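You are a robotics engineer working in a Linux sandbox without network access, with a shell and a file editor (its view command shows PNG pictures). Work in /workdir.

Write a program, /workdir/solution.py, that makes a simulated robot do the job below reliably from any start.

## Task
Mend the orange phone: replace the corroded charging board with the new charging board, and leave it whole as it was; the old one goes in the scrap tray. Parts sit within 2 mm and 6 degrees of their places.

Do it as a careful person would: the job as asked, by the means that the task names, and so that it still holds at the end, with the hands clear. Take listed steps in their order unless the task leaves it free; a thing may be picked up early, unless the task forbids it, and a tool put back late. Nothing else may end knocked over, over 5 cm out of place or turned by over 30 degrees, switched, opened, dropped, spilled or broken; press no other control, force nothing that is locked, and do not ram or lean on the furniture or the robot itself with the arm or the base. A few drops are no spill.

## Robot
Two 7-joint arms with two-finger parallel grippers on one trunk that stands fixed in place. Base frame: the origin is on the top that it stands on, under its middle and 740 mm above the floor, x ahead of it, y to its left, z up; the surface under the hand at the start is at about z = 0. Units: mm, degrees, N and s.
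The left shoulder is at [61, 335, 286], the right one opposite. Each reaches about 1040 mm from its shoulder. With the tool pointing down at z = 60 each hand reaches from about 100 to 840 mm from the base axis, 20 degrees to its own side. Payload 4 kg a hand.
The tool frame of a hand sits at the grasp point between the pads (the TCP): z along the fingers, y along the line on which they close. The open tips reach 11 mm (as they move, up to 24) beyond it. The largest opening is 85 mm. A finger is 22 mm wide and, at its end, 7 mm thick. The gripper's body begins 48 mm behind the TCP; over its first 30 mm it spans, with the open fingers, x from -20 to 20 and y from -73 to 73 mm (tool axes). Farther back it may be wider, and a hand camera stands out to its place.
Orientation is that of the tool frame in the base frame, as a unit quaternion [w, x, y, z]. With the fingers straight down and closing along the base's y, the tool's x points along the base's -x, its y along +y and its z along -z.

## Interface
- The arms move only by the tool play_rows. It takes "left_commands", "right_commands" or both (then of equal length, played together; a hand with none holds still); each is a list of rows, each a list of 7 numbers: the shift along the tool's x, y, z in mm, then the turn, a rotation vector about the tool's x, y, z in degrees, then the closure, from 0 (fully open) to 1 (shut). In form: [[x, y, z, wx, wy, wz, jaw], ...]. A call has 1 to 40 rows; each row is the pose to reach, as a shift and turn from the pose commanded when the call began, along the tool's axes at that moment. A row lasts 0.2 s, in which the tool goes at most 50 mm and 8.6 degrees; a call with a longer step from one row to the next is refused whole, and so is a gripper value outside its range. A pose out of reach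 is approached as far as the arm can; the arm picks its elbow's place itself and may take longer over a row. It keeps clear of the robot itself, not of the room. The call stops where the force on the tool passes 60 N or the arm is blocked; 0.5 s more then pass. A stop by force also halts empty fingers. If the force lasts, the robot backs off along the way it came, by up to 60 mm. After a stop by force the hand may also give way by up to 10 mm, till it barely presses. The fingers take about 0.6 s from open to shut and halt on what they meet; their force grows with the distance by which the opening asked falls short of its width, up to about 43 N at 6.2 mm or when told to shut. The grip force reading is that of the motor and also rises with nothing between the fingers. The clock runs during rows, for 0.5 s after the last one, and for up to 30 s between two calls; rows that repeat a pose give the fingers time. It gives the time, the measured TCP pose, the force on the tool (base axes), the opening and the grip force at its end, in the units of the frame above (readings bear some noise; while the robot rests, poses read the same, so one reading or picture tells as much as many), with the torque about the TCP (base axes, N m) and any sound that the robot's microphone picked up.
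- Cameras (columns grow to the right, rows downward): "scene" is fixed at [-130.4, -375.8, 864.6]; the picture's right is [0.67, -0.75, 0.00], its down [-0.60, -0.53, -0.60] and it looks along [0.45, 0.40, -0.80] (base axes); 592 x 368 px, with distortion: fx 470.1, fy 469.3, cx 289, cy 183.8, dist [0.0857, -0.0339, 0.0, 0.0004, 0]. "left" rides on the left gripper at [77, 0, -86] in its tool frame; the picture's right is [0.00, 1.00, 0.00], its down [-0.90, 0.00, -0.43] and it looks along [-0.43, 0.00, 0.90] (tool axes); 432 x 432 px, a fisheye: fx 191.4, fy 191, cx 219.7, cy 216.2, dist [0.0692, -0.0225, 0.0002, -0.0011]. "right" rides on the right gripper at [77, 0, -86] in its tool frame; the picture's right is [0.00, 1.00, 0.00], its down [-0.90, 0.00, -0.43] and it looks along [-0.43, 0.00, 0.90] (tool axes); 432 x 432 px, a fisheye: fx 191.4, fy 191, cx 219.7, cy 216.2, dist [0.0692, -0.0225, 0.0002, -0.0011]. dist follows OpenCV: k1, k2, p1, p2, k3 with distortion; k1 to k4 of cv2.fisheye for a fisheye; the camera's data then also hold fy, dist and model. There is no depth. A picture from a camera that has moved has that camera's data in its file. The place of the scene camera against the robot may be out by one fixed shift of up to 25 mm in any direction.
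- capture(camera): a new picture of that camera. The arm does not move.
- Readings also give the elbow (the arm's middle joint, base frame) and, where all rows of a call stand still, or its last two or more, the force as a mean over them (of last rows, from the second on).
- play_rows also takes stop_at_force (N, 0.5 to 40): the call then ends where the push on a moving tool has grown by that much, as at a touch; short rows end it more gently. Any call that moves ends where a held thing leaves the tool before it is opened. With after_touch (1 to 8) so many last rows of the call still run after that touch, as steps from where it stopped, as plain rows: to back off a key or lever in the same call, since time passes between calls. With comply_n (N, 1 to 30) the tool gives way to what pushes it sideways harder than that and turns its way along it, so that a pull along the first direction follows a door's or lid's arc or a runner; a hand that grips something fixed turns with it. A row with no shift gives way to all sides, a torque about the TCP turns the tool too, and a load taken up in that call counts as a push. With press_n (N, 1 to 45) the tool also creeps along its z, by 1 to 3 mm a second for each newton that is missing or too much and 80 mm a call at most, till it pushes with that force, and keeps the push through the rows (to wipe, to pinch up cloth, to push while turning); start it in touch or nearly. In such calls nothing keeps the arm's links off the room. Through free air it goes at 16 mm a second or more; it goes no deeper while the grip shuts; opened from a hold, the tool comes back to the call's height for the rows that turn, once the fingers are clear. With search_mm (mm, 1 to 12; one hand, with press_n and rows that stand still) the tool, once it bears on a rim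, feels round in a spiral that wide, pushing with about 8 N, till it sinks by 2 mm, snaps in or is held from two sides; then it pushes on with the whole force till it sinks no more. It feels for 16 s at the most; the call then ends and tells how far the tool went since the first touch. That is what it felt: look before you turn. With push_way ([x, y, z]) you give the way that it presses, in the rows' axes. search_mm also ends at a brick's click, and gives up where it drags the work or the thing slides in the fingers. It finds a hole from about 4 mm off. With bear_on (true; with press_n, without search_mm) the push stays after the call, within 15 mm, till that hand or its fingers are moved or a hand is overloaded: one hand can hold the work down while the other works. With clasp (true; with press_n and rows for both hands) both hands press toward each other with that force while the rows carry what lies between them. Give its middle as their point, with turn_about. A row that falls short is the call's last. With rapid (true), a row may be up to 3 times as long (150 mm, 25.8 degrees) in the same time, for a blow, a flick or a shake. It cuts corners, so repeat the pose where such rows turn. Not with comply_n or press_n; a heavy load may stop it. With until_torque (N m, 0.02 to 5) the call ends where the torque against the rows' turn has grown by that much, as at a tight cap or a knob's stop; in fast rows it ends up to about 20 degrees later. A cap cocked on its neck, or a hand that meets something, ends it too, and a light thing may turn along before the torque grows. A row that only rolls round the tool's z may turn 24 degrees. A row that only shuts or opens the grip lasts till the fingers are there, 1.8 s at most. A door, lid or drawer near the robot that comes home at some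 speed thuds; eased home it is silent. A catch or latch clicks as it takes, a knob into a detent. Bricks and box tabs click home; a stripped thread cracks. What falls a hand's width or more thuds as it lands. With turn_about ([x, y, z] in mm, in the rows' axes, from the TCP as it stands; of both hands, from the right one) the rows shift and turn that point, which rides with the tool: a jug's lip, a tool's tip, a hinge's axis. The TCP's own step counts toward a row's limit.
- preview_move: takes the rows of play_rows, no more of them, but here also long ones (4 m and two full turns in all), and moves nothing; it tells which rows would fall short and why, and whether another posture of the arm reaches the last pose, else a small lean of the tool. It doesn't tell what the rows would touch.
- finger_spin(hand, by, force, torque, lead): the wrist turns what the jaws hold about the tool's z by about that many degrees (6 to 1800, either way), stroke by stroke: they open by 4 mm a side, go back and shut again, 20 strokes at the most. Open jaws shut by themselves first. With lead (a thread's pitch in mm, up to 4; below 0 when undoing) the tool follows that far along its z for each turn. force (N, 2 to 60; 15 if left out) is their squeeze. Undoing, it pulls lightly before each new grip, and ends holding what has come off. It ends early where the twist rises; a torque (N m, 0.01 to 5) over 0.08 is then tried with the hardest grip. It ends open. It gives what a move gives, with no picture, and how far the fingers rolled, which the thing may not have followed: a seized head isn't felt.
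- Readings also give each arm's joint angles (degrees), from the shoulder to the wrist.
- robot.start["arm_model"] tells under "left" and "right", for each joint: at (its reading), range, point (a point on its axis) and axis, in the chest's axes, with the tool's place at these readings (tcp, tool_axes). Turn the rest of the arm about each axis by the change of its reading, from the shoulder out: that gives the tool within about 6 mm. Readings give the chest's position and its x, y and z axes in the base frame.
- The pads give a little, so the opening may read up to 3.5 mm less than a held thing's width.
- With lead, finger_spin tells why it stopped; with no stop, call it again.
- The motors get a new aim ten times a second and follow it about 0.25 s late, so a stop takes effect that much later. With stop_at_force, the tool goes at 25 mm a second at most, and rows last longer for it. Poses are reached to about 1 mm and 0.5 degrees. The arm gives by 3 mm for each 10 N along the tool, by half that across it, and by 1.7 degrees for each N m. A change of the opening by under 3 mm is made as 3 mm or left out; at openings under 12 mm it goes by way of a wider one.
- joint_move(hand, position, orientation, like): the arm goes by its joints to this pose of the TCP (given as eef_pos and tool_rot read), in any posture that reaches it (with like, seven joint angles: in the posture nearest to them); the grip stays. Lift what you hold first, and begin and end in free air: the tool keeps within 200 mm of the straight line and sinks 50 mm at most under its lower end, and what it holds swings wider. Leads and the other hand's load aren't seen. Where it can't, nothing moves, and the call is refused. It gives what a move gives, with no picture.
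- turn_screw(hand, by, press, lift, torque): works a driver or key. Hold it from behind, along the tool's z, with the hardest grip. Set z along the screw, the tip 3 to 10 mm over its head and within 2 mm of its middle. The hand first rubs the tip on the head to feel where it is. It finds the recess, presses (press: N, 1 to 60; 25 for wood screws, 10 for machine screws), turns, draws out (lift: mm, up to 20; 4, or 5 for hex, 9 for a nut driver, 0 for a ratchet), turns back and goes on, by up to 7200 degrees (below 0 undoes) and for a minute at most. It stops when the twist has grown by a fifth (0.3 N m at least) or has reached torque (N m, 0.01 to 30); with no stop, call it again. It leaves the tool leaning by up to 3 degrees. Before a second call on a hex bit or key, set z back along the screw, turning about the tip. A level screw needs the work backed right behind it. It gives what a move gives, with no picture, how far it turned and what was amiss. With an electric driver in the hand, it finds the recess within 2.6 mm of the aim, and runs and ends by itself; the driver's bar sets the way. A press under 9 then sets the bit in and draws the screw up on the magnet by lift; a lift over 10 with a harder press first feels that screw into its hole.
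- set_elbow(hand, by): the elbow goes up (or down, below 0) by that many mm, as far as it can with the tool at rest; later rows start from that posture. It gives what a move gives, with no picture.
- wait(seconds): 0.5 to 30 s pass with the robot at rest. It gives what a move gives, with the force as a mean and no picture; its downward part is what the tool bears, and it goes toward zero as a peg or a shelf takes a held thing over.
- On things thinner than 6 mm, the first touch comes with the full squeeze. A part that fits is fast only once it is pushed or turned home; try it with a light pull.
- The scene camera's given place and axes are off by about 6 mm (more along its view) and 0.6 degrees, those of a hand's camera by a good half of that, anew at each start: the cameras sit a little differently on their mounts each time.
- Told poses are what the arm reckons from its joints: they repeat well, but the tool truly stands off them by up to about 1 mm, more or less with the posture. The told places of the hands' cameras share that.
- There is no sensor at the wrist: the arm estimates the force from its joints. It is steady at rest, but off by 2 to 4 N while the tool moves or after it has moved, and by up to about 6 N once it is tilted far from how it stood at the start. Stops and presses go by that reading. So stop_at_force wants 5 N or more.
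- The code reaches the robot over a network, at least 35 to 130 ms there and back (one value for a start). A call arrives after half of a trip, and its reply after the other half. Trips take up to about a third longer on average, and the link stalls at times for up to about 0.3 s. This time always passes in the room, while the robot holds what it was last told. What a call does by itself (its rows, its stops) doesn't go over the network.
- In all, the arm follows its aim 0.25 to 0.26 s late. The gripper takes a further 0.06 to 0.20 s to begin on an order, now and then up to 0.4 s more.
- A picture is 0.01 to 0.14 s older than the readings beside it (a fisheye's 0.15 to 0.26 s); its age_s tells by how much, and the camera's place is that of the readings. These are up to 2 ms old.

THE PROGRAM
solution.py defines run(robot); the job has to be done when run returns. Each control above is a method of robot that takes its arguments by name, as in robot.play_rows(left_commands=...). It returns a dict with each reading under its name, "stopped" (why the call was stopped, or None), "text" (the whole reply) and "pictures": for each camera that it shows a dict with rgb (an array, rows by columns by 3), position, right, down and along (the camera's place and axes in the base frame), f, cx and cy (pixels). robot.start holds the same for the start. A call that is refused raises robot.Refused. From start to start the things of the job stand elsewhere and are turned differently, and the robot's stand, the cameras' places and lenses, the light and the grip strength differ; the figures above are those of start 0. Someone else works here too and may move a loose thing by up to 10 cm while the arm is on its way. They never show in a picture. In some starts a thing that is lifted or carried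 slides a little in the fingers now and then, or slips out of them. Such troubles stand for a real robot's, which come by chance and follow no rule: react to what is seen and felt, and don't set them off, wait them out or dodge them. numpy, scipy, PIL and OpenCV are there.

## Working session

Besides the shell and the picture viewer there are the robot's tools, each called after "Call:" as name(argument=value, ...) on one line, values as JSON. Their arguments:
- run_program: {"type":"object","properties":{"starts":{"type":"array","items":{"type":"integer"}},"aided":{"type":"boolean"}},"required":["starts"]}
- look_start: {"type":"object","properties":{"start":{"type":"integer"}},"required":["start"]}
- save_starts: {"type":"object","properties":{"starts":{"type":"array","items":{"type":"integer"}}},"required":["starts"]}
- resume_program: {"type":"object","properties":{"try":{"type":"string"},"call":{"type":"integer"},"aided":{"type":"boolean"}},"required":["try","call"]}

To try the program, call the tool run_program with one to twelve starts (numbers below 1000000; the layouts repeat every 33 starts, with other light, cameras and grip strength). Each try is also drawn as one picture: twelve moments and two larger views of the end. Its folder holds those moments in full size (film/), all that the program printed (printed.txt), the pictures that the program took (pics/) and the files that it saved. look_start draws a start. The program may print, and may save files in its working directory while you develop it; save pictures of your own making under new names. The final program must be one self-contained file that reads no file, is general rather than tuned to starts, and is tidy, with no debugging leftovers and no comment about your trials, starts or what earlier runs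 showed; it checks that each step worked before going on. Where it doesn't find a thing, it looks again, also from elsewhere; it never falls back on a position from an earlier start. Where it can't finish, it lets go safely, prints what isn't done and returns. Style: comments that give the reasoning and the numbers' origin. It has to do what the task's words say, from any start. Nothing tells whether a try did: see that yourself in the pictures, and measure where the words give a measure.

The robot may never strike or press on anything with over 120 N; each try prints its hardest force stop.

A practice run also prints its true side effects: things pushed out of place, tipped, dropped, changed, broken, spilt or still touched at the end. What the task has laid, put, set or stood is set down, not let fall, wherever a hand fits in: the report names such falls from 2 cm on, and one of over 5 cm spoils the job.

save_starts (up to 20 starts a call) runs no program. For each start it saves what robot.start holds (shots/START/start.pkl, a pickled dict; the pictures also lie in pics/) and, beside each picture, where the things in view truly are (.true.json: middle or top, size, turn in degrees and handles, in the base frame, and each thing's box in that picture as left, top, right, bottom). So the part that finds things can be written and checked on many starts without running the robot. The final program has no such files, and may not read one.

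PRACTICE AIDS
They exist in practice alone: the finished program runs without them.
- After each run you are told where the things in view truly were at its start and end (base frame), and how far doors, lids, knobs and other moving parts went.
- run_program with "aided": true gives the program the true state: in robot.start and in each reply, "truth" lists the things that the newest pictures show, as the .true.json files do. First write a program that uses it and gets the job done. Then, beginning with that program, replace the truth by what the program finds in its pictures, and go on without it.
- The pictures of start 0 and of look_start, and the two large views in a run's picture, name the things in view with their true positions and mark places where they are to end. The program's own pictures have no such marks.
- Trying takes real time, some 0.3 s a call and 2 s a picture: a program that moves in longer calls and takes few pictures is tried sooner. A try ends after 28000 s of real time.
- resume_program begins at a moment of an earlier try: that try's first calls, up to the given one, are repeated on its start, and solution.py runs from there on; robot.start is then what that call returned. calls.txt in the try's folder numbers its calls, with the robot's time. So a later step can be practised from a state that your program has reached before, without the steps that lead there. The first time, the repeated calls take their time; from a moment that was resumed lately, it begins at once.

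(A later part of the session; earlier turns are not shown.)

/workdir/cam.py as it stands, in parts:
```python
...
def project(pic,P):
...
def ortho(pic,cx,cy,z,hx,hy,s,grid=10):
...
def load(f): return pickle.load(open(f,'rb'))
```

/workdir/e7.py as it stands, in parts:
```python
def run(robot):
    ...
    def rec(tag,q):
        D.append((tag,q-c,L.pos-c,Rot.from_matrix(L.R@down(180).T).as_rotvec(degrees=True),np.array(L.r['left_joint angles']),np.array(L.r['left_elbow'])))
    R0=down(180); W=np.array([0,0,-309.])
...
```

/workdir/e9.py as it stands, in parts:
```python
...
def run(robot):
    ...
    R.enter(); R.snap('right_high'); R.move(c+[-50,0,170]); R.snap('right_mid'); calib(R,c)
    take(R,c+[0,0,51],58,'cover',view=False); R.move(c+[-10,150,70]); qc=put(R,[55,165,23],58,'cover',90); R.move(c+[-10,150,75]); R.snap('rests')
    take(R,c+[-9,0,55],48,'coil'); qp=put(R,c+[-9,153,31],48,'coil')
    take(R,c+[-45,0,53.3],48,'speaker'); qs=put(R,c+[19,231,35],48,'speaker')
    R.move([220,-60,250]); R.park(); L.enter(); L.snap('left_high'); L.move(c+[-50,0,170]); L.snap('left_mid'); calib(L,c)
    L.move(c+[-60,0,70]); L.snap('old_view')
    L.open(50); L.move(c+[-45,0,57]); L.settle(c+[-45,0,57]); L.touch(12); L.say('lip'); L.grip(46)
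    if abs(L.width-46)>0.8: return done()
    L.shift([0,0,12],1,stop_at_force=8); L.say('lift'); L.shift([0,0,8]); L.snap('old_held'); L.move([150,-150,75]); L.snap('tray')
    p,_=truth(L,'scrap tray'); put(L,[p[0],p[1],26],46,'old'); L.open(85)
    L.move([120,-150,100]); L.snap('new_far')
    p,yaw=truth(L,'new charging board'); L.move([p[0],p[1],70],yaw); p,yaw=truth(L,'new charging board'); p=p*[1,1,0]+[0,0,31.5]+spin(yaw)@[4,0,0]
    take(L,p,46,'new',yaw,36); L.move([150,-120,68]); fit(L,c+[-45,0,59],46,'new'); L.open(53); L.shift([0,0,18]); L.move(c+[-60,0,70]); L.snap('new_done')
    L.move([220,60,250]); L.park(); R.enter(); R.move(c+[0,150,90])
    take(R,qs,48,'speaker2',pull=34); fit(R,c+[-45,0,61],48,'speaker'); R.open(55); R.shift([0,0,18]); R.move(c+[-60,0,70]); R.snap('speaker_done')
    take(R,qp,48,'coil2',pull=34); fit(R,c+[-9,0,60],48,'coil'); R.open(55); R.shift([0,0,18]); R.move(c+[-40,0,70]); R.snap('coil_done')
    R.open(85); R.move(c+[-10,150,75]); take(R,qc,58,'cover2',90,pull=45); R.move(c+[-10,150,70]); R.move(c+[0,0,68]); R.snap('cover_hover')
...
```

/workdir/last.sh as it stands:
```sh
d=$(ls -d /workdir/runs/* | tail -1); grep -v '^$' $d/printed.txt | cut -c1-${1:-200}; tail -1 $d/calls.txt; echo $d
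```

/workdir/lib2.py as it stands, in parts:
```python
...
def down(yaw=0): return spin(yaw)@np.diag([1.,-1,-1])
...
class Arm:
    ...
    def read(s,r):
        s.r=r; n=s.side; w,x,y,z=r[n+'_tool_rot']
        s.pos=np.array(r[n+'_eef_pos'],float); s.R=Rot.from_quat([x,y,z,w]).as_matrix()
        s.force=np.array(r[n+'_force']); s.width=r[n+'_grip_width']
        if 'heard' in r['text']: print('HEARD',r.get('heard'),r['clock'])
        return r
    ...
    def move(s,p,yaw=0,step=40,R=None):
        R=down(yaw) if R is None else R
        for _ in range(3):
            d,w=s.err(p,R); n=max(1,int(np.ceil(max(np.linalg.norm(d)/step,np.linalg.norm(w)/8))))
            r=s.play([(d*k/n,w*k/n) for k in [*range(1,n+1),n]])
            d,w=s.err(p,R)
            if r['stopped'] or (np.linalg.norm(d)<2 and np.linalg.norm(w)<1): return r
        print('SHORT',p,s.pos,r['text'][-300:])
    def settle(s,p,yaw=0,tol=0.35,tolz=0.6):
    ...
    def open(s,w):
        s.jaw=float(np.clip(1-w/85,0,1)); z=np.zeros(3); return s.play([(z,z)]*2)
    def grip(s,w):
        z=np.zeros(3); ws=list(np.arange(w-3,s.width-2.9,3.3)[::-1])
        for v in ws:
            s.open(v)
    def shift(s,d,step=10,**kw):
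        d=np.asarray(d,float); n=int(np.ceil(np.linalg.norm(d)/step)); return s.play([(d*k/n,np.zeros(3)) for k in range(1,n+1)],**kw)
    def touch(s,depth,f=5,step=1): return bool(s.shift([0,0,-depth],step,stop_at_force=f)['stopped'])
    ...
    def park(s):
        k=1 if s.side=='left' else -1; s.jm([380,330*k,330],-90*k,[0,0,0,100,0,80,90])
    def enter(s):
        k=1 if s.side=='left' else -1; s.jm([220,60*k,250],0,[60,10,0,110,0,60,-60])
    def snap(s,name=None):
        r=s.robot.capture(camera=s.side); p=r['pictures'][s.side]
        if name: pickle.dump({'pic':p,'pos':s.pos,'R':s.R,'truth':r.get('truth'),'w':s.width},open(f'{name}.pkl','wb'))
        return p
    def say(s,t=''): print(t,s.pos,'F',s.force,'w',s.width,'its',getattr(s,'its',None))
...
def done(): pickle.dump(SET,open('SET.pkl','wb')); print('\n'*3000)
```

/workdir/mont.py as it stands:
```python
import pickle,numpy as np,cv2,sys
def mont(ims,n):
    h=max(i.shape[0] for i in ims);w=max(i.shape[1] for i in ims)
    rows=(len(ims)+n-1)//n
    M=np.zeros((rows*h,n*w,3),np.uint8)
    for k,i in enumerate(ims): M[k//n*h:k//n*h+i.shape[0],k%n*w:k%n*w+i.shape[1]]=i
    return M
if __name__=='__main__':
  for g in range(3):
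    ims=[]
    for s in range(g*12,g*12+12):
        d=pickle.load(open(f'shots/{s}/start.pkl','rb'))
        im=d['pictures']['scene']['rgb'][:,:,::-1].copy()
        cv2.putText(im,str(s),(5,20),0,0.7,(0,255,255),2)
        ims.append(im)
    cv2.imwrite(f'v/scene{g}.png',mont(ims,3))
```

View /workdir/v/a.png

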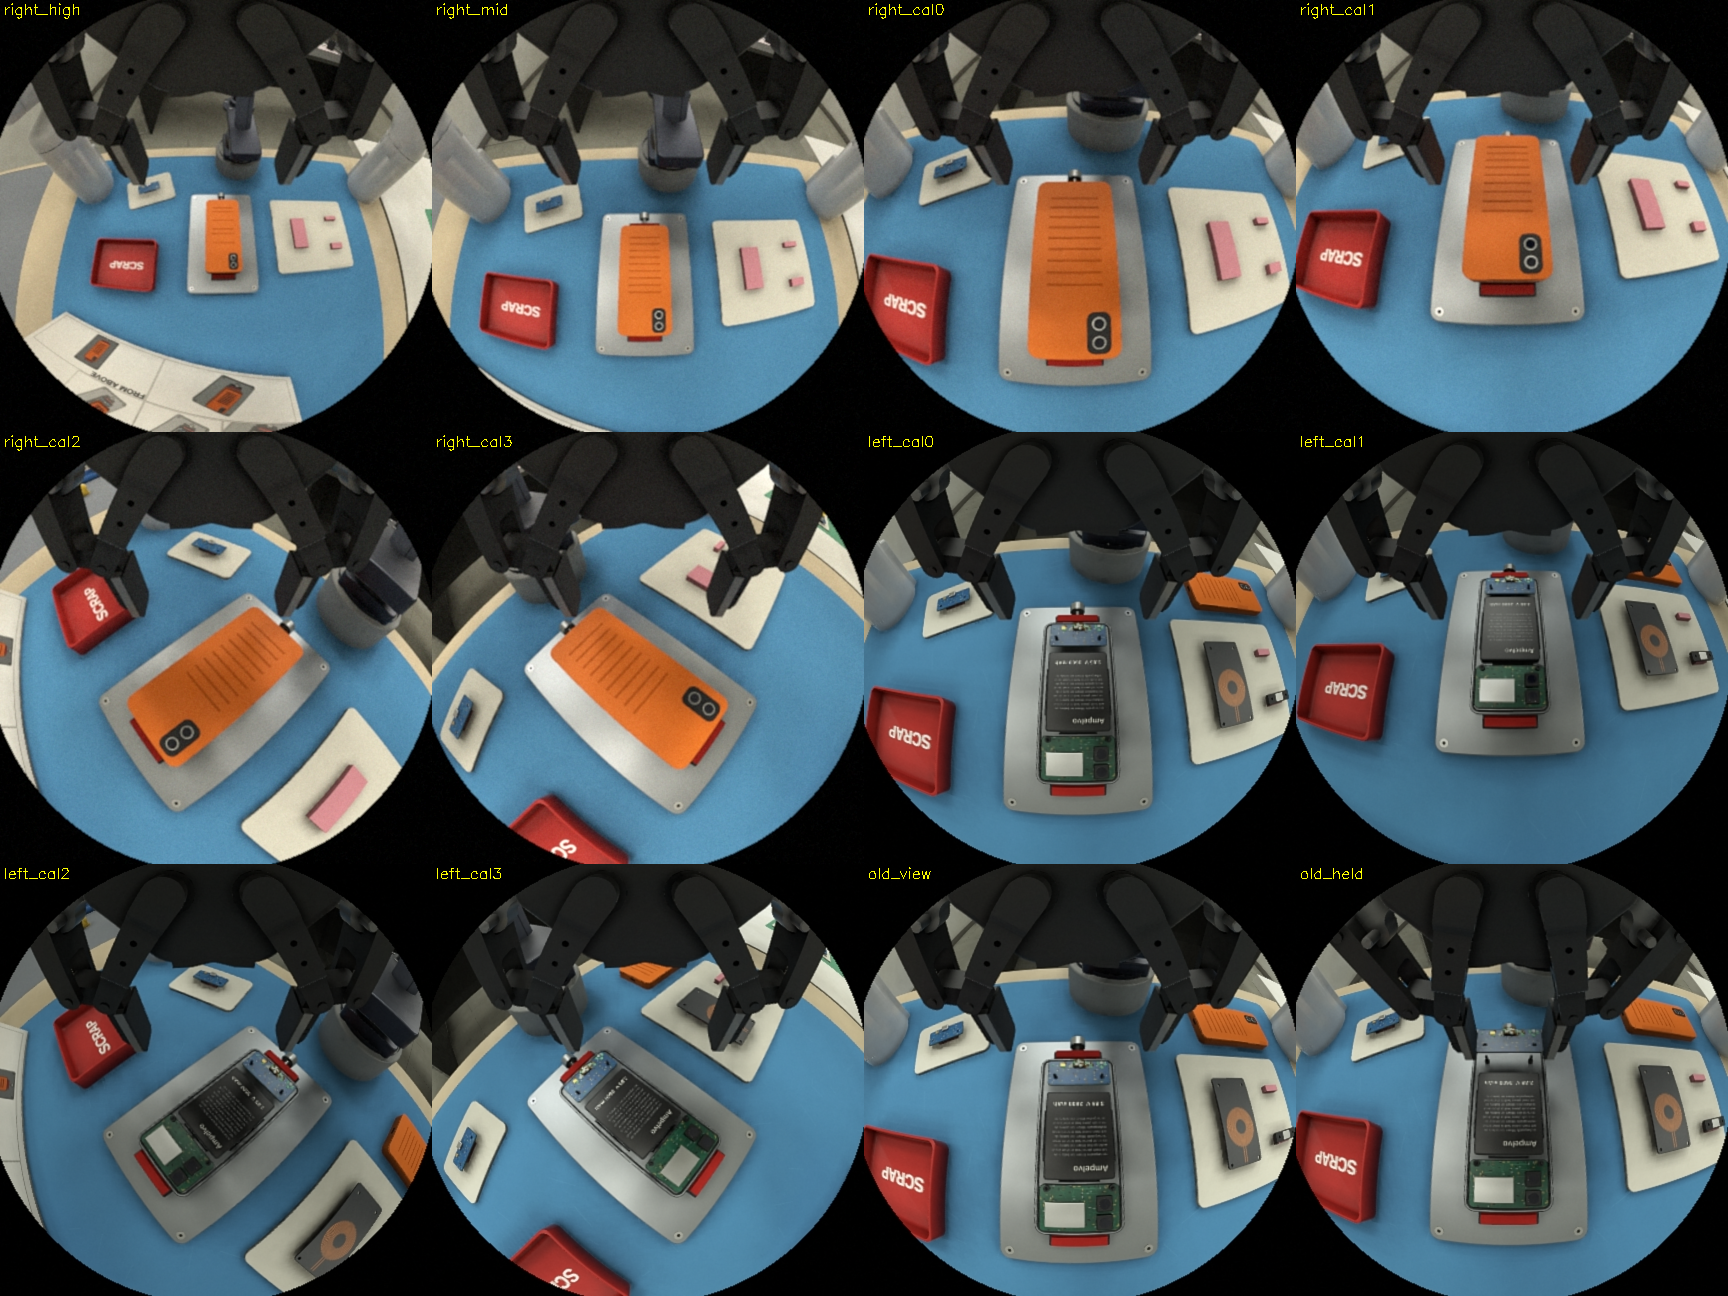

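```bash
cd /workdir && cat > t1.py <<'E'
from cam import *
from mont import mont
ims=[]
for s in [1,2,3,4,5,10,21,22]:
    d=load(f'runs/016_start{s}/right_cal0.pkl'); c=[t for t in d['truth'] if t['name']=='phone body'][0]['centre']
    for n in ['right_cal0','left_cal2']:
        d=load(f'runs/016_start{s}/{n}.pkl')
        for sx,sy in [(1,1),(1,-1),(-1,1),(-1,-1)]:
            ims.append(ortho(d['pic'],c[0]+86*sx,c[1]+52*sy,9,14,14,6,0))
cv2.imwrite('v/a.png',mont(ims,8))
print(d['truth'])
print({k:v for k,v in d['pic'].items() if k!='rgb'})
E
python t1.py
```

```text
[{'name': 'rugged phone battery', 'centre': [184.0, 10.0, 32.0], 'size': [44.0, 58.0, 9.0], 'yaw': -90.0, 'tilt': 0, 'foot_top_z': [28.0, 37.0]}, {'name': 'new charging board', 'centre': [45.0, -122.0, 15.0], 'size': [46.0, 20.0, 4.0], 'yaw': -64.0, 'tilt': 0, 'foot_top_z': [13.0, 17.0]}, {'name': 'loudspeaker box', 'centre': [205.0, 241.0, 15.0], 'size': [48.0, 12.0, 4.0], 'yaw': -90.0, 'tilt': 0, 'foot_top_z': [13.0, 17.0]}, {'name': 'coil plate', 'centre': [178.0, 163.0, 14.0], 'size': [48.0, 88.0, 2.0], 'yaw': -90.0, 'tilt': 0, 'foot_top_z': [13.0, 15.0]}, {'name': 'phone body', 'centre': [187.0, 10.0, 31.0], 'size': [58.0, 128.0, 15.0], 'yaw': -90.0, 'tilt': 0, 'foot_top_z': [24.0, 39.0]}, {'name': 'orange back cover', 'centre': [55.0, 166.0, 6.0], 'size': [58.0, 128.0, 12.0], 'yaw': 0.0, 'tilt': 0, 'foot_top_z': [0.0, 12.0]}, {'name': 'corroded charging board', 'centre': [138.0, 10.0, 34.0], 'size': [46.0, 20.0, 4.0], 'yaw': -90.0, 'tilt': 0, 'foot_top_z': [32.0, 36.0]}, {'name': 'scrap tray', 'top': [213.0, -162.0, 4.0], 'size': [112.0, 82.0], 'yaw': -105.0}, {'name': 'scrap tray', 'centre': [213.0, -162.0, 12.0], 'size': [120.0, 90.0, 24.0], 'yaw': -105.0, 'tilt': 0, 'foot_top_z': [0.0, 24.0]},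 {'name': 'parts board', 'centre': [45.0, -122.0, 7.0], 'size': [100.0, 70.0, 13.0], 'yaw': -64.0, 'tilt': 0, 'foot_top_z': [0.0, 13.0]}, {'name': 'parts board', 'centre': [177.0, 195.0, 7.0], 'size': [170.0, 150.0, 13.0], 'yaw': -90.0, 'tilt': 0, 'foot_top_z': [0.0, 13.0]}, {'name': 'leaflet', 'centre': [478.0, -53.0, 133.0], 'size': [420.0, 193.0, 265.0], 'yaw': -104.0, 'tilt': 0, 'foot_top_z': [0.0, 265.0]}]
{'position': array([216.4,  33. , 165.4]), 'right': array([ 0.7691, -0.6392, -0.0011]), 'down': array([-0.5778, -0.6958,  0.4266]), 'along': array([-0.2735, -0.3274, -0.9044]), 'f': 191.4, 'cx': 219.7, 'cy': 216.2, 'fy': 191.0, 'dist': array([ 0.0692, -0.0225,  0.0002, -0.0011]), 'model': 'fisheye', 'age_s': 0.163}
```

View /workdir/v/a.png

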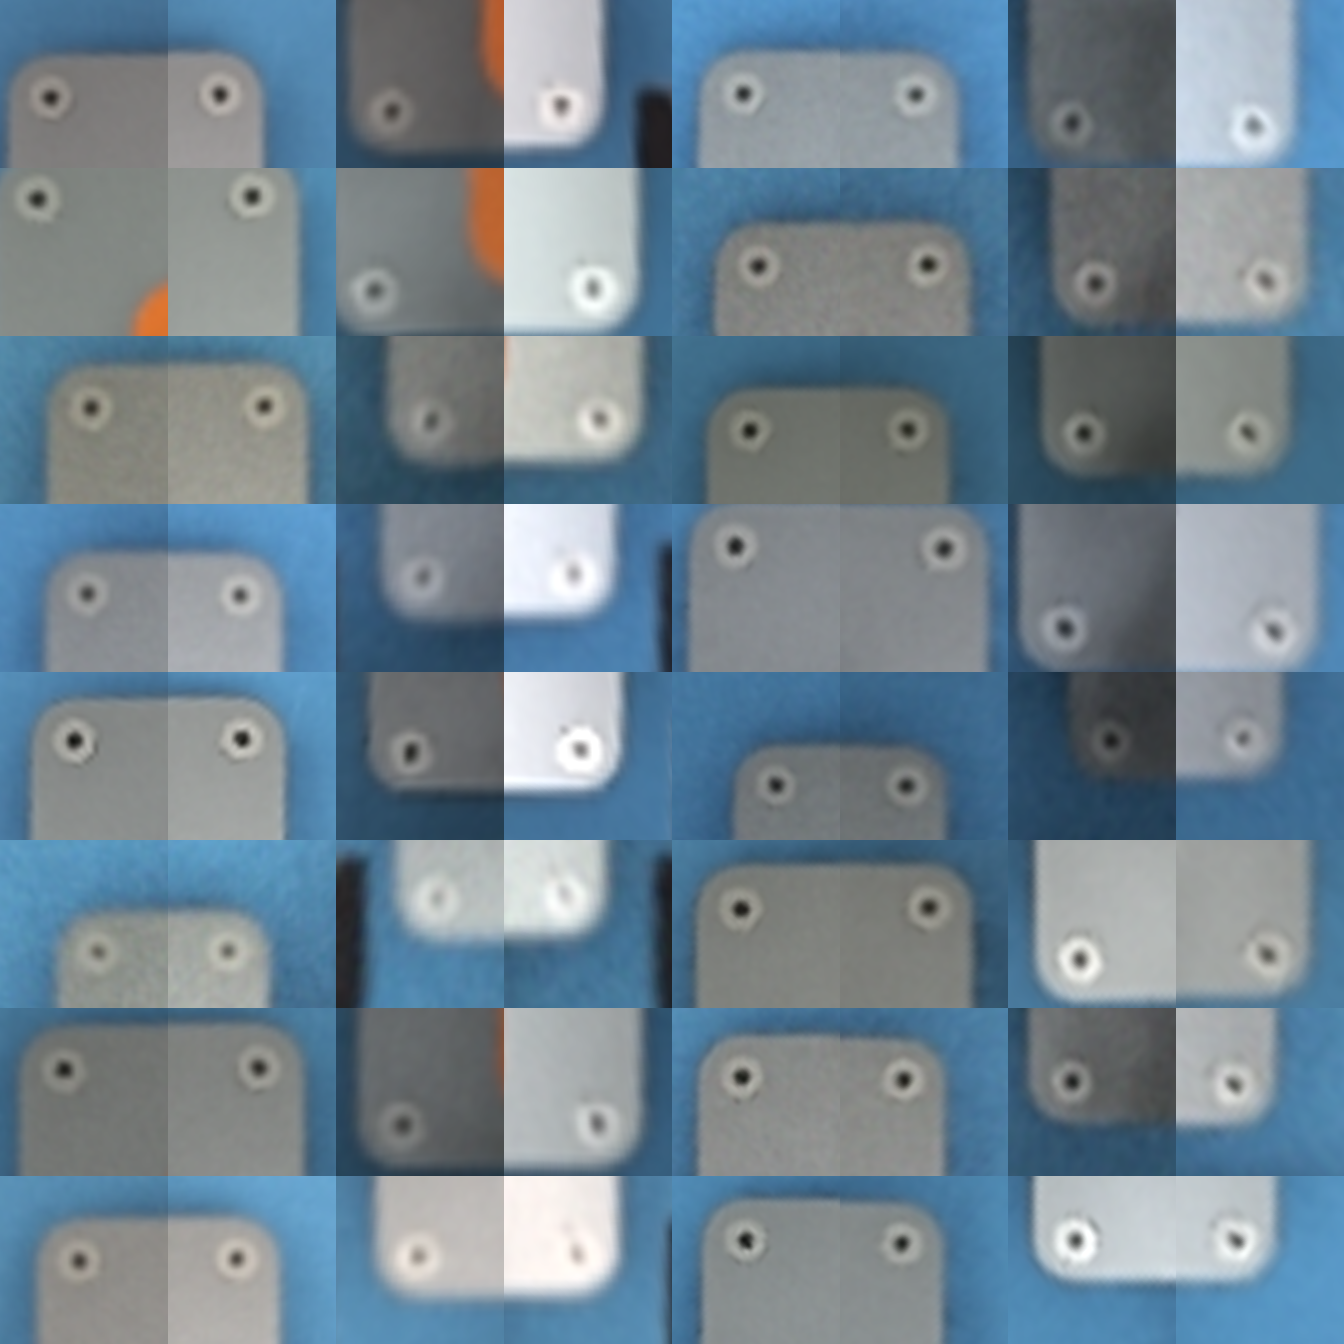

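```bash
cd /workdir && cat > vis0.py <<'E'
import numpy as np, cv2, pickle
from cam import *
from scipy.spatial.transform import Rotation as Rot
from scipy.optimize import least_squares
STARTS={0:'runs/015_start0',**{s:f'runs/016_start{s}' for s in [1,2,3,4,5,10,21,22]}}
def get(s,n):
    try: return load(f'{STARTS[s]}/{n}.pkl')
    except FileNotFoundError: return None
def tr(d,name):
    for t in d['truth']:
        if t['name']==name and 'centre' in t: return t
def fix(pic,m):
    A=np.stack([pic['right'],pic['down'],pic['along']],1); A=Rot.from_matrix(A).as_matrix()
    B=A@Rot.from_rotvec(m[3:],degrees=True).as_matrix()
    return {**pic,'position':pic['position']+A@m[:3],'right':B[:,0],'down':B[:,1],'along':B[:,2]}
def patch(pic,p,h,s):
    g=np.arange(-h*s,h*s+1)/s; X,Y=np.meshgrid(g,g,indexing='ij')
    uv=project(pic,np.stack([X+p[0],Y+p[1],X*0+p[2]],-1)).astype(np.float32)
    return cv2.remap(pic['rgb'].astype(np.float32),uv[...,0],uv[...,1],cv2.INTER_CUBIC)
def dot(pic,p,h,s=5):
    g=np.log(patch(pic,p,h+6,s).mean(2)+10)
    g=cv2.GaussianBlur(g,(0,0),.7*s)
    r=np.full_like(g,9)
    for a in np.arange(8)*np.pi/4:
        r=np.minimum(r,np.roll(g,(round(2.6*s*np.cos(a)),round(2.6*s*np.sin(a))),(0,1)))
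    r=(r-g)[6*s:-6*s,6*s:-6*s]
    i,j=np.unravel_index(r.argmax(),r.shape)
    D=(cv2.GaussianBlur(g,(0,0),1.3*s)-g)[6*s:-6*s,6*s:-6*s]
    i0,j0=max(i-4,1),max(j-4,1); W=D[i0:min(i+5,len(D)-1),j0:min(j+5,len(D)-1)]
    a,b=np.unravel_index(W.argmax(),W.shape); a+=i0;b+=j0
    f=lambda l,m,n:np.clip(.5*(l-n)/min(l-2*m+n,-1e-9),-1,1)
    return np.array([p[0]-h+(a+f(*D[a-1:a+2,b]))/s,p[1]-h+(b+f(*D[a,b-1:b+2]))/s,p[2]]),r.max()
SG=np.array([(1,1),(1,-1),(-1,1),(-1,-1)])
E
cat > t2.py <<'E'
from vis0 import *
obs=[]
keys=[(s,h) for s in STARTS for h in('right','left')]
for k,(s,h) in enumerate(keys):
    c=np.array(tr(get(s,'right_cal0'),'phone body')['centre'])
    for n in ['mid','cal0','cal1','cal2','cal3']:
        d=get(s,f'{h}_{n}')
        for i,g in enumerate(SG):
            p,r=dot(d['pic'],[c[0]+86*g[0],c[1]+52*g[1],9],11)
            if r>0.04: obs.append((k,d['pic'],g,project(d['pic'],p),c,n,r))
print(len(obs))
def res(x,obs):
    a,b,z=x[:3]; M=x[3:].reshape(-1,9); out=[]
    for k,pic,g,uv,c,n,r in obs:
        m=M[k]; t=np.radians(m[8]); q=g*[a,b]; q=[q[0]*np.cos(t)-q[1]*np.sin(t),q[0]*np.sin(t)+q[1]*np.cos(t)]
        out.append(project(fix(pic,m[:6]),[c[0]+m[6]+q[0],c[1]+m[7]+q[1],z])-uv)
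    return np.concatenate(out+[(M/[30,30,30,3,3,3,30,30,10]).ravel()])
from scipy.sparse import lil_matrix
x=np.r_[86,52,9,np.zeros(9*len(keys))]
for it in range(2):
    S=lil_matrix((2*len(obs)+9*len(keys),len(x)))
    for i,o in enumerate(obs): S[2*i:2*i+2,:3]=1; S[2*i:2*i+2,3+9*o[0]:12+9*o[0]]=1
    for i in range(9*len(keys)): S[2*len(obs)+i,3+i]=1
    for _ in range(6):
        from scipy.optimize._numdiff import approx_derivative,group_columns
        J=approx_derivative(lambda x:res(x,obs),x,abs_step=1e-4,sparsity=S).toarray(); r=res(x,obs); w=1/np.sqrt(1+(r/0.4)**2)
        x=x-np.linalg.lstsq(J*w[:,None],r*w,rcond=None)[0]
    e=res(x,obs)[:2*len(obs)].reshape(-1,2); ok=np.linalg.norm(e,axis=1)<1.2
    print(ok.mean(),e[ok].std(0),x[:3]); obs=[o for o,k in zip(obs,ok) if k]
np.set_printoptions(precision=2,suppress=True,linewidth=150)
e=res(x,obs)[:2*len(obs)].reshape(-1,2)
for k,m in enumerate(x[3:].reshape(-1,9)): print(keys[k],m,round(e[[o[0]==k for o in obs]].std(),2),sum(o[0]==k for o in obs))
pickle.dump({k:m for k,m in zip(keys,x[3:].reshape(-1,9))},open('mounts.pkl','wb'))
E
time python t2.py
```

```text
350
1.0 [0.18583621 0.15857936] [86.89483819 51.95576195  8.31924534]
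1.0 [0.18610785 0.15860203] [86.89516664 51.9563732   8.30841361]
(0, 'right') [ 1.03  1.46  3.23 -0.17 -0.23  0.23 -1.24  0.33 -0.09] 0.16 18
(0, 'left') [-2.42 -1.22 -1.23 -0.13 -0.1   0.09  0.4   0.22 -0.  ] 0.15 20
(1, 'right') [ 3.86 -2.79 -0.5   0.02 -0.15  0.49 -0.09  1.   -0.22] 0.17 20
(1, 'left') [ 3.14 -0.35  3.11  0.44  0.37  0.05 -0.05 -0.26 -0.05] 0.14 20
(2, 'right') [ 4.4  -1.05 12.41  0.18 -0.16  0.42 -0.6  -1.23 -0.26] 0.2 20
(2, 'left') [ 1.83 -3.46 -0.   -0.16  0.03 -0.09 -0.3   0.11  0.28] 0.18 20
(3, 'right') [ 0.17 -1.37  1.01 -0.52 -0.13  0.44  0.26 -1.9  -0.38] 0.15 20
(3, 'left') [ 0.    1.7  -0.42  0.41  0.46  0.28 -0.76  0.39 -0.  ] 0.15 20
(4, 'right') [ 0.79 -0.29 -4.06 -0.26  0.31  0.5   0.81 -1.33 -0.39] 0.15 18
(4, 'left') [-1.48 -2.25 10.83 -0.    0.45 -0.61 -0.4   0.12  0.48] 0.28 20
(5, 'right') [ 0.02  2.28  2.16 -0.07 -0.02  0.56 -1.51  0.84 -0.37] 0.23 20
(5, 'left') [ 0.44  0.37 -9.   -0.1   0.18  0.34  0.3   0.14 -0.14] 0.2 20
(10, 'right') [-2.01  1.8  -9.69 -0.18  0.28 -0.08  0.22  1.77  0.35] 0.13 16
(10, 'left') [ 0.62 -2.16  5.79 -0.26  0.09  0.42 -0.25 -0.37 -0.09] 0.15 20
(21, 'right') [-0.03 -1.84  7.19 -0.02 -0.14  0.25 -1.08  0.9  -0.16] 0.21 20
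(21, 'left') [ 0.54  2.37  0.61 -0.1   0.17 -0.04  0.75  0.27 -0.13] 0.13 20
(22, 'right') [ 0.01  0.54 -1.63  0.07  0.13 -0.01  0.43  1.03  0.21] 0.13 18
(22, 'left') [-1.8   3.33  0.18 -0.11  0.4  -0.04  0.21  0.57 -0.  ] 0.12 20
real	0m23.156s
user	0m22.862s
sys	0m1.671s
```

```bash
cd /workdir && cat >> vis0.py <<'E'
MO=pickle.load(open('mounts.pkl','rb'))
def cal(s,n,h=None):
    d=get(s,n)
    if d is None: return None
    h=h or ('left' if n.startswith(('left','old','new','tray')) else 'right'); m=MO[s,h]
    d['pic']=fix(d['pic'],m[:6]); c=np.array(tr(get(s,'right_cal0'),'phone body')['centre'])
    d['c']=np.array([c[0]+m[6],c[1]+m[7],0]); d['cyaw']=m[8]; return d
def orth(pic,o,R,hx,hy,s):
    xs=hx-(np.arange(int(2*hx*s))+.5)/s; ys=hy-(np.arange(int(2*hy*s))+.5)/s
    X,Y=np.meshgrid(xs,ys,indexing='ij'); uv=project(pic,np.stack([X,Y,0*X],-1)@R.T+o).astype(np.float32)
    return cv2.remap(np.ascontiguousarray(pic['rgb'][:,:,::-1]),uv[...,0],uv[...,1],cv2.INTER_CUBIC)
def ticks(im,hx,hy,s,g=5):
    im=np.ascontiguousarray(im.astype(np.uint8))
    for x in np.arange(-(hx//g)*g,hx,g):
        for y in np.arange(-(hy//g)*g,hy,g):
            r,c=int((hx-x)*s),int((hy-y)*s)
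            if r<im.shape[0] and c<im.shape[1]: cv2.circle(im,(c,r),2 if (x==0 or y==0) else 0,(0,255,255),-1)
    return im
spin=lambda a:Rot.from_euler('z',a,degrees=True).as_matrix()
FL=np.diag([1.,-1,-1])
E
cat > t3.py <<'E'
from vis0 import *
from mont import mont
ims=[]
for s in STARTS:
    for n,zt in [('speaker_held',37),('old_held',33),('new_held',14)]:
        d=cal(s,n)
        if d is None: ims.append(np.zeros((10,10,3),np.uint8)); continue
        g=cal(s,n.replace('held','grip')); gz=g['pos'][2] if g else 50.4
        R=d['R']@FL; o=d['pos']+R@[0,0,zt-gz]
        ims.append(ticks(orth(d['pic'],o,R,16,32,7),16,32,7))
cv2.imwrite('v/a.png',mont(ims,3)[:224*6])
E
python t3.py
```

```text
(no output)
```

View /workdir/v/a.png

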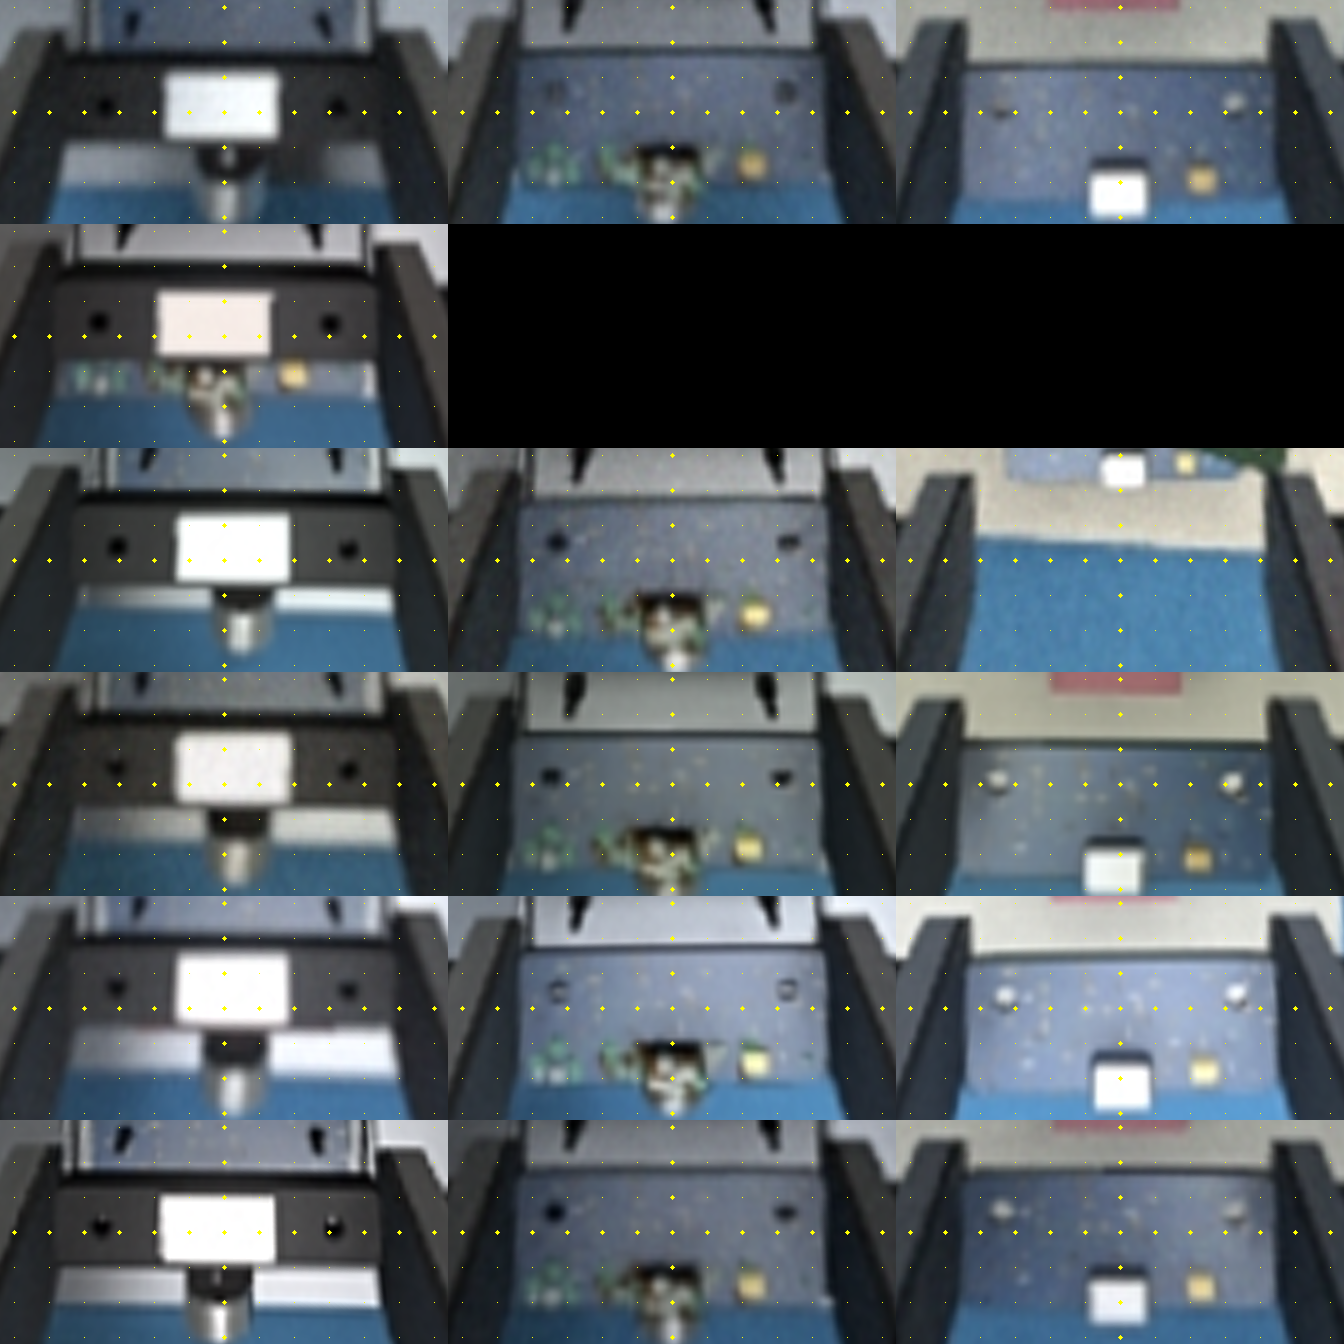

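```bash
cd /workdir && cat > e10.py <<'E'
def truth(A,name):
    for cam in (A.side,'scene'):
        for t in A.robot.capture(camera=cam)['truth']:
            if t['name']==name and 'centre' in t: print('   T',t); return np.array(t['centre']),t['yaw']+90
def take(A,p,w,name,yaw=0,pull=18):
    A.move(np.add(p,[0,0,12]),yaw); A.open(w+7); A.move(p,yaw,step=8); A.settle(p,yaw); A.grip(w) if w<50 else A.open(0); A.say(name+' grip')
    A.shift([0,0,pull],3); A.say('lifted')
def put(A,p,w,name,yaw=0):
    A.move([p[0],p[1],A.pos[2]],yaw); A.move(np.add(p,[0,0,5]),yaw,step=10); A.touch(12); A.say('put'); q=A.pos.copy(); A.open(w+7); A.move([p[0],p[1],75],yaw); return q
def rolls(A,c):
    A.move(c+[-30,0,75],0); A.snap(f'{A.side}_roll0')
    for k,yaw in enumerate([55,-55]): A.move(c+[-30,0,75],yaw); A.snap(f'{A.side}_roll{k+1}'); print(A.r[A.side+'_joint angles'])
    A.move(c+[-30,0,75],0)
    for w in (46,20,0): A.open(w); A.snap(f'{A.side}_jaw{w}')
    A.open(85)
def flat(A,name,w,off=0,extra=4,tag=''):
    p,yaw=truth(A,name); p=p*[1,1,0]+spin(yaw)@[off,0,0]
    A.move(p+[0,0,45],yaw); A.open(w+extra); A.move(p+[0,0,30],yaw); A.settle(p+[0,0,30],yaw); A.touch(14); A.say('mat'); A.grip(w); A.say('flat grip '+name); A.snap(tag+'grip')
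    A.shift([0,0,15],2); A.say('lift'); A.snap(tag+'held'); return truth(A,name)[0][2]>8
def run(robot):
    L=Arm(robot,'left'); R=Arm(robot,'right')
    T={t['name']:t for t in robot.start['truth'] if 'centre' in t}
    c=np.array(T['phone body']['centre'])*[1,1,0]
    for A,k in((L,1),(R,-1)): A.move([400,330*k,340],180); A.park()
    R.enter(); rolls(R,c)
    take(R,c+[0,0,51],58,'cover'); R.snap('cover_held'); R.move(c+[-10,150,70]); qc=put(R,[55,165,23],58,'cover',90); R.move(c+[-10,150,75])
    take(R,c+[-9,0,55],48,'coil'); R.snap('coil_held'); put(R,c+[-9,153,31],48,'coil')
    take(R,c+[-45,0,54.8],48,'speaker'); R.snap('speaker_held'); put(R,[70,95,22],48,'speaker',90)
    if flat(R,'loudspeaker box',48,tag='spk'): put(R,c+[19,231,35],48,'speaker')
    R.open(60); R.move(c+[-9,153,70]); take(R,c+[-9,153,31],48,'coil',pull=30); put(R,[300,100+c[1],19],48,'coil',90)
    if flat(R,'coil plate',48,tag='coil'):
        R.move([300,100+c[1],60],90); R.move(c+[-9,153,60]); R.snap('coil_far'); put(R,c+[-9,153,34],48,'coil')
    R.open(85); R.move([220,-60,250]); R.park(); L.enter(); rolls(L,c)
    L.move([120,-150,100]); N='new charging board'
    p,yaw=truth(L,N); L.move([p[0],p[1],70],yaw); p=p*[1,1,0]+[0,0,31.5]+spin(yaw)@[4,0,0]
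    take(L,p,46,'new',yaw,36); L.snap('new_held'); put(L,[150,-125,19],46,'new')
    if flat(L,N,46,tag='edge'): L.move([150,-125,70]); L.say('carried'); put(L,[150,-125,22],46,'new')
    L.open(85); L.move([150,-125,70])
    if flat(L,N,9,off=-7,extra=8,tag='usb'): L.move([150,-125,70]); L.say('carried'); L.snap('usb_high'); L.open(30); L.move([130,-125,75]); L.snap('fell'); truth(L,N)
    done()
E
cat lib2.py e10.py > solution.py
```

```text
(no output)
```

Call:
run_program(starts=[3], aided=true)

```text
start 3: the program ran to its end; ended at 264 s after 194 calls; force stops 0; side effects: none; picture: runs/017_start3/film.png
truly, at the start (base frame, mm): new charging board middle [76.0, -189.0, 15.0], turned -72.0 degrees; phone body middle [187.0, -40.0, 31.0], turned -90.0 degrees; orange back cover middle [187.0, -40.0, 34.0], turned -90.0 degrees; scrap tray top [237.0, -215.0, 4.0], turned -90.0 degrees; leaflet middle [483.0, -155.0, 133.0], turned -103.0 degrees; scrap tray middle [237.0, -215.0, 12.0], turned -90.0 degrees; parts board middle [177.0, 145.0, 7.0], turned -90.0 degrees
truly, at the end (base frame, mm): rugged phone battery middle [184.0, -40.0, 32.0], turned -90.0 degrees; new charging board middle [161.0, -124.0, 2.0], turned -88.0 degrees; loudspeaker box middle [70.0, 93.0, 2.0], turned 6.0 degrees; coil plate middle [177.0, 113.0, 14.0], turned -89.0 degrees; phone body middle [187.0, -40.0, 31.0], turned -90.0 degrees; orange back cover middle [54.0, 167.0, 6.0], turned 0.0 degrees; corroded charging board middle [138.0, -40.0, 34.0], turned -90.0 degrees; scrap tray top [237.0, -215.0, 4.0], turned -90.0 degrees; parts board middle [76.0, -189.0, 7.0], turned -72.0 degrees; scrap tray middle [237.0, -215.0, 12.0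], turned -90.0 degrees; parts board middle [177.0, 145.0, 7.0], turned -90.0 degrees; leaflet middle [483.0, -155.0, 133.0], turned -103.0 degrees
```

```bash
cd /workdir && sh last.sh 200
```

```text
[57.4, 25.7, -18.0, 130.1, 18.0, 26.4, -35.0]
[81.8, 24.4, 13.5, 131.0, -12.7, 26.0, -113.0]
cover grip [186.9 -40.5  51.2] F [-0.2 -1.  -2. ] w 58.1 its 0
HEARD pop 46.0
lifted [187.2 -39.7  68.6] F [-0.1  1.2 -1.6] w 58.1 its 0
put [ 54.8 165.1  23. ] F [-1.1  0.1 -1.2] w 58.1 its 0
coil grip [178.2 -40.1  55.3] F [-0.3  2.1 -1.8] w 48.0 its 1
lifted [177.8 -39.9  73.1] F [-0.4 -1.6 -1.3] w 48.0 its 1
put [178.1 113.   31.4] F [ 0.5 -1.3 -0.7] w 48.0 its 1
speaker grip [141.8 -40.2  54.6] F [ 0.3 -0.4 -0.5] w 48.0 its 1
lifted [141.9 -40.2  73.2] F [ 1.2  1.5 -0.3] w 48.0 its 1
SHORT [70 95 27] [69.9 95.5 32.5] ght_grip_force: 19.0
right_joint angles: [73.6, 41.5, -21.7, 110.0, 26.4, 33.1, -22.6]
right_elbow: [144.2, -65.9, 603.0]
right joints allow a turn about the tool's z of: [190.0, -130.0]
chest position: [-0.1, -0.0, 285.9]
chest axes: [[1.0, 0.0, 0.0001], [0.0, 1.0, 0.0001], [-0.0001, -0.0001, 1.0]]
put [69.5 95.7 33. ] F [-0.1 -1.2  1.9] w 48.0 its 1
   T {'name': 'loudspeaker box', 'centre': [70.0, 93.0, 2.0], 'size': [48.0, 12.0, 4.0], 'yaw': 6.0, 'tilt': 0, 'foot_top_z': [0.0, 4.0]}
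mat [70.2 93.2 25.1] F [ 1.4  0.5 -1.9] w 52.8 its 1
flat grip loudspeaker box [70.1 93.4 25.5] F [ 0.3 -1.   1.3] w 44.9 its 1
lift [69.9 92.9 40.3] F [-0.4 -1.4 -3. ] w 44.9 its 1
   T {'name': 'loudspeaker box', 'centre': [70.0, 93.0, 2.0], 'size': [48.0, 12.0, 4.0], 'yaw': 6.0, 'tilt': 0, 'foot_top_z': [0.0, 4.0]}
coil grip [177.7 112.9  31.1] F [ 0.5  0.6 -2.5] w 48.0 its 3
lifted [178.1 113.1  61.2] F [ 0.1 -0.8 -0.8] w 48.0 its 3
put [299.7  59.7  22.1] F [0.6 2.  0.5] w 48.0 its 3
   T {'name': 'coil plate', 'centre': [300.0, 61.0, 6.0], 'size': [48.0, 88.0, 2.0], 'yaw': -1.0, 'tilt': 6, 'foot_top_z': [0.0, 12.0]}
mat [300.3  60.9  20.5] F [ 0.6 -0.4 -0.4] w 51.9 its 1
flat grip coil plate [299.9  60.9  21.2] F [-0.7  0.7 -1. ] w 48.0 its 1
lift [299.9  61.5  35.7] F [-0.8  0.8 -2.7] w 48.0 its 1
   T {'name': 'coil plate', 'centre': [300.0, 61.0, 20.0], 'size': [48.0, 88.0, 2.0], 'yaw': -1.0, 'tilt': 6, 'foot_top_z': [14.0, 26.0]}
put [177.7 112.1  32.9] F [ 0.  -0.5 -2.3] w 48.0 its 1
[84.0, 30.6, 12.2, 117.2, -11.2, 33.4, -119.2]
[62.2, 31.8, -18.0, 116.6, 17.4, 33.9, -37.1]
   T {'name': 'new charging board', 'centre': [76.0, -189.0, 15.0], 'size': [46.0, 20.0, 4.0], 'yaw': -72.0, 'tilt': 0, 'foot_top_z': [13.0, 17.0]}
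new grip [  79.8 -188.1   31.6] F [0.4 1.5 0.8] w 46.0 its 2
lifted [  79.7 -188.4   67.6] F [0.4 1.8 0.8] w 46.0 its 2
SHORT [ 150 -125   24] [ 149.9 -125.2   31.4] .7
right_grip_force: 0.0
right_joint angles: [14.0, 1.5, 14.9, 100.9, -0.6, 77.7, 91.2]
right_elbow: [73.1, -331.9, 705.9]
left joints allow a turn about the tool's z of: [310.0, -140.0]
chest position: [-0.2, -0.0, 285.9]
chest axes: [[1.0, 0.0, 0.0002], [0.0, 1.0, -0.0001], [-0.0002, 0.0001, 1.0]]
put [ 150.4 -124.5   32. ] F [1.  2.4 4.3] w 46.0 its 2
   T {'name': 'new charging board', 'centre': [147.0, -126.0, 2.0], 'size': [46.0, 20.0, 4.0], 'yaw': -89.0, 'tilt': 0, 'foot_top_z': [0.0, 4.0]}
mat [ 146.8 -126.1   30.6] F [-0.6  0.8  1.9] w 50.4 its 11
flat grip new charging board [ 146.4 -125.2   32. ] F [0.3 3.7 3.4] w 43.1 its 11
lift [ 146.7 -126.    45.9] F [1.  0.5 0.9] w 42.9 its 11
   T {'name': 'new charging board', 'centre': [147.0, -126.0, 2.0], 'size': [46.0, 20.0, 4.0], 'yaw': -89.0, 'tilt': 0, 'foot_top_z': [0.0, 4.0]}
   T {'name': 'new charging board', 'centre': [147.0, -126.0, 2.0], 'size': [46.0, 20.0, 4.0], 'yaw': -89.0, 'tilt': 0, 'foot_top_z': [0.0, 4.0]}
mat [ 140.1 -126.    25.5] F [ 0.6 -0.1  0.9] w 16.7 its 2
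flat grip new charging board [ 140.1 -126.1   25.5] F [ 0.8 -0.1  0.7] w 8.8 its 2
lift [ 140.2 -125.9   41.1] F [-0.7  1.2 -0.2] w 8.8 its 2
   T {'name': 'new charging board', 'centre': [147.0, -126.0, 17.0], 'size': [46.0, 20.0, 4.0], 'yaw': -89.0, 'tilt': 0, 'foot_top_z': [15.0, 19.0]}
carried [ 150.5 -124.5   69.5] F [-0.1  0.7 -0.4] w 8.8 its 2
   T {'name': 'new charging board', 'centre': [161.0, -124.0, 2.0], 'size': [46.0, 20.0, 4.0], 'yaw': -88.0, 'tilt': 0, 'foot_top_z': [0.0, 4.0]}
194 264.1 s capture
/workdir/runs/017_start3
```

```bash
cd /workdir && python - <<'E'
s=open('e10.py').read()
i=s.index("    R.enter(); rolls")
s=s[:i]+'''    R.enter(); R.move(c+[0,0,90])
    take(R,c+[0,0,51],58,'cover'); R.move(c+[-10,150,70]); qc=put(R,[55,165,23],58,'cover',90); R.move(c+[-10,150,75])
    take(R,c+[-9,0,55],48,'coil'); R.move([312,110,72],90); put(R,[312,110,18],48,'coil',90)
    if flat(R,'coil plate',48,tag='coil'):
        R.move([312,110,60],90); R.move(c+[-9,153,60]); R.say('carried'); R.snap('coil_far'); put(R,c+[-9,153,34],48,'coil')
    R.open(85); R.move(c+[-45,0,80])
    take(R,c+[-45,0,54.8],48,'speaker'); put(R,[315,0,22],48,'speaker',90)
    if flat(R,'loudspeaker box',48,tag='spk'): R.move([315,0,70],90); R.move(c+[19,231,70]); put(R,c+[19,231,35],48,'speaker')
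    R.open(85); R.move([220,-60,250]); R.park(); L.enter()
    L.move([120,-150,100]); N='new charging board'
    p,yaw=truth(L,N); L.move([p[0],p[1],70],yaw); p=p*[1,1,0]+[0,0,31.5]+spin(yaw)@[4,0,0]
    take(L,p,46,'new',yaw,36); put(L,[160,-150,19],46,'new')
    for k in range(2):
        if flat(L,N,46,tag=f'edge{k}',off=4*k): L.move([160,-150,70]); L.say('carried'); put(L,[160,-150,22],46,'new')
        L.open(85); L.move([160,-150,70])
    if flat(L,N,9,off=-7,extra=8,tag='usb'):
        L.move([150,-150,75]); L.move(c+[-56,0,80]); L.snap('usb_high'); L.move([150,-160,75]); L.move([150,-160,70],R=Rot.from_euler('y',50,degrees=True).as_matrix()@down(0)); L.open(30); L.move([140,-150,75]); L.snap('fell'); truth(L,N)
    done()
'''
open('e10.py','w').write(s)
E
cat lib2.py e10.py > solution.py
```

```text
(no output)
```

Call:
run_program(starts=[3], aided=true)

```text
start 3: the program ran to its end; ended at 220 s after 149 calls; force stops 0; side effects: none; picture: runs/018_start3/film.png
truly, at the start (base frame, mm): new charging board middle [76.0, -189.0, 15.0], turned -72.0 degrees; phone body middle [187.0, -40.0, 31.0], turned -90.0 degrees; orange back cover middle [187.0, -40.0, 34.0], turned -90.0 degrees; scrap tray top [237.0, -215.0, 4.0], turned -90.0 degrees; leaflet middle [483.0, -155.0, 133.0], turned -103.0 degrees; scrap tray middle [237.0, -215.0, 12.0], turned -90.0 degrees; parts board middle [177.0, 145.0, 7.0], turned -90.0 degrees
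truly, at the end (base frame, mm): rugged phone battery middle [184.0, -40.0, 32.0], turned -90.0 degrees; new charging board middle [119.0, -153.0, 2.0], turned -89.0 degrees; loudspeaker box middle [315.0, 0.0, 2.0], turned 0.0 degrees; coil plate middle [311.0, 110.0, 1.0], turned 0.0 degrees; phone body middle [187.0, -40.0, 31.0], turned -90.0 degrees; orange back cover middle [55.0, 166.0, 6.0], turned 0.0 degrees; corroded charging board middle [138.0, -40.0, 34.0], turned -90.0 degrees; scrap tray top [237.0, -215.0, 4.0], turned -90.0 degrees; parts board middle [76.0, -189.0, 7.0], turned -72.0 degrees; scrap tray middle [237.0, -215.0, 12.0], turned -90.0 degrees; parts board middle [177.0, 145.0, 7.0], turned -90.0 degrees; leaflet middle [483.0, -155.0, 133.0], turned -103.0 degrees
```

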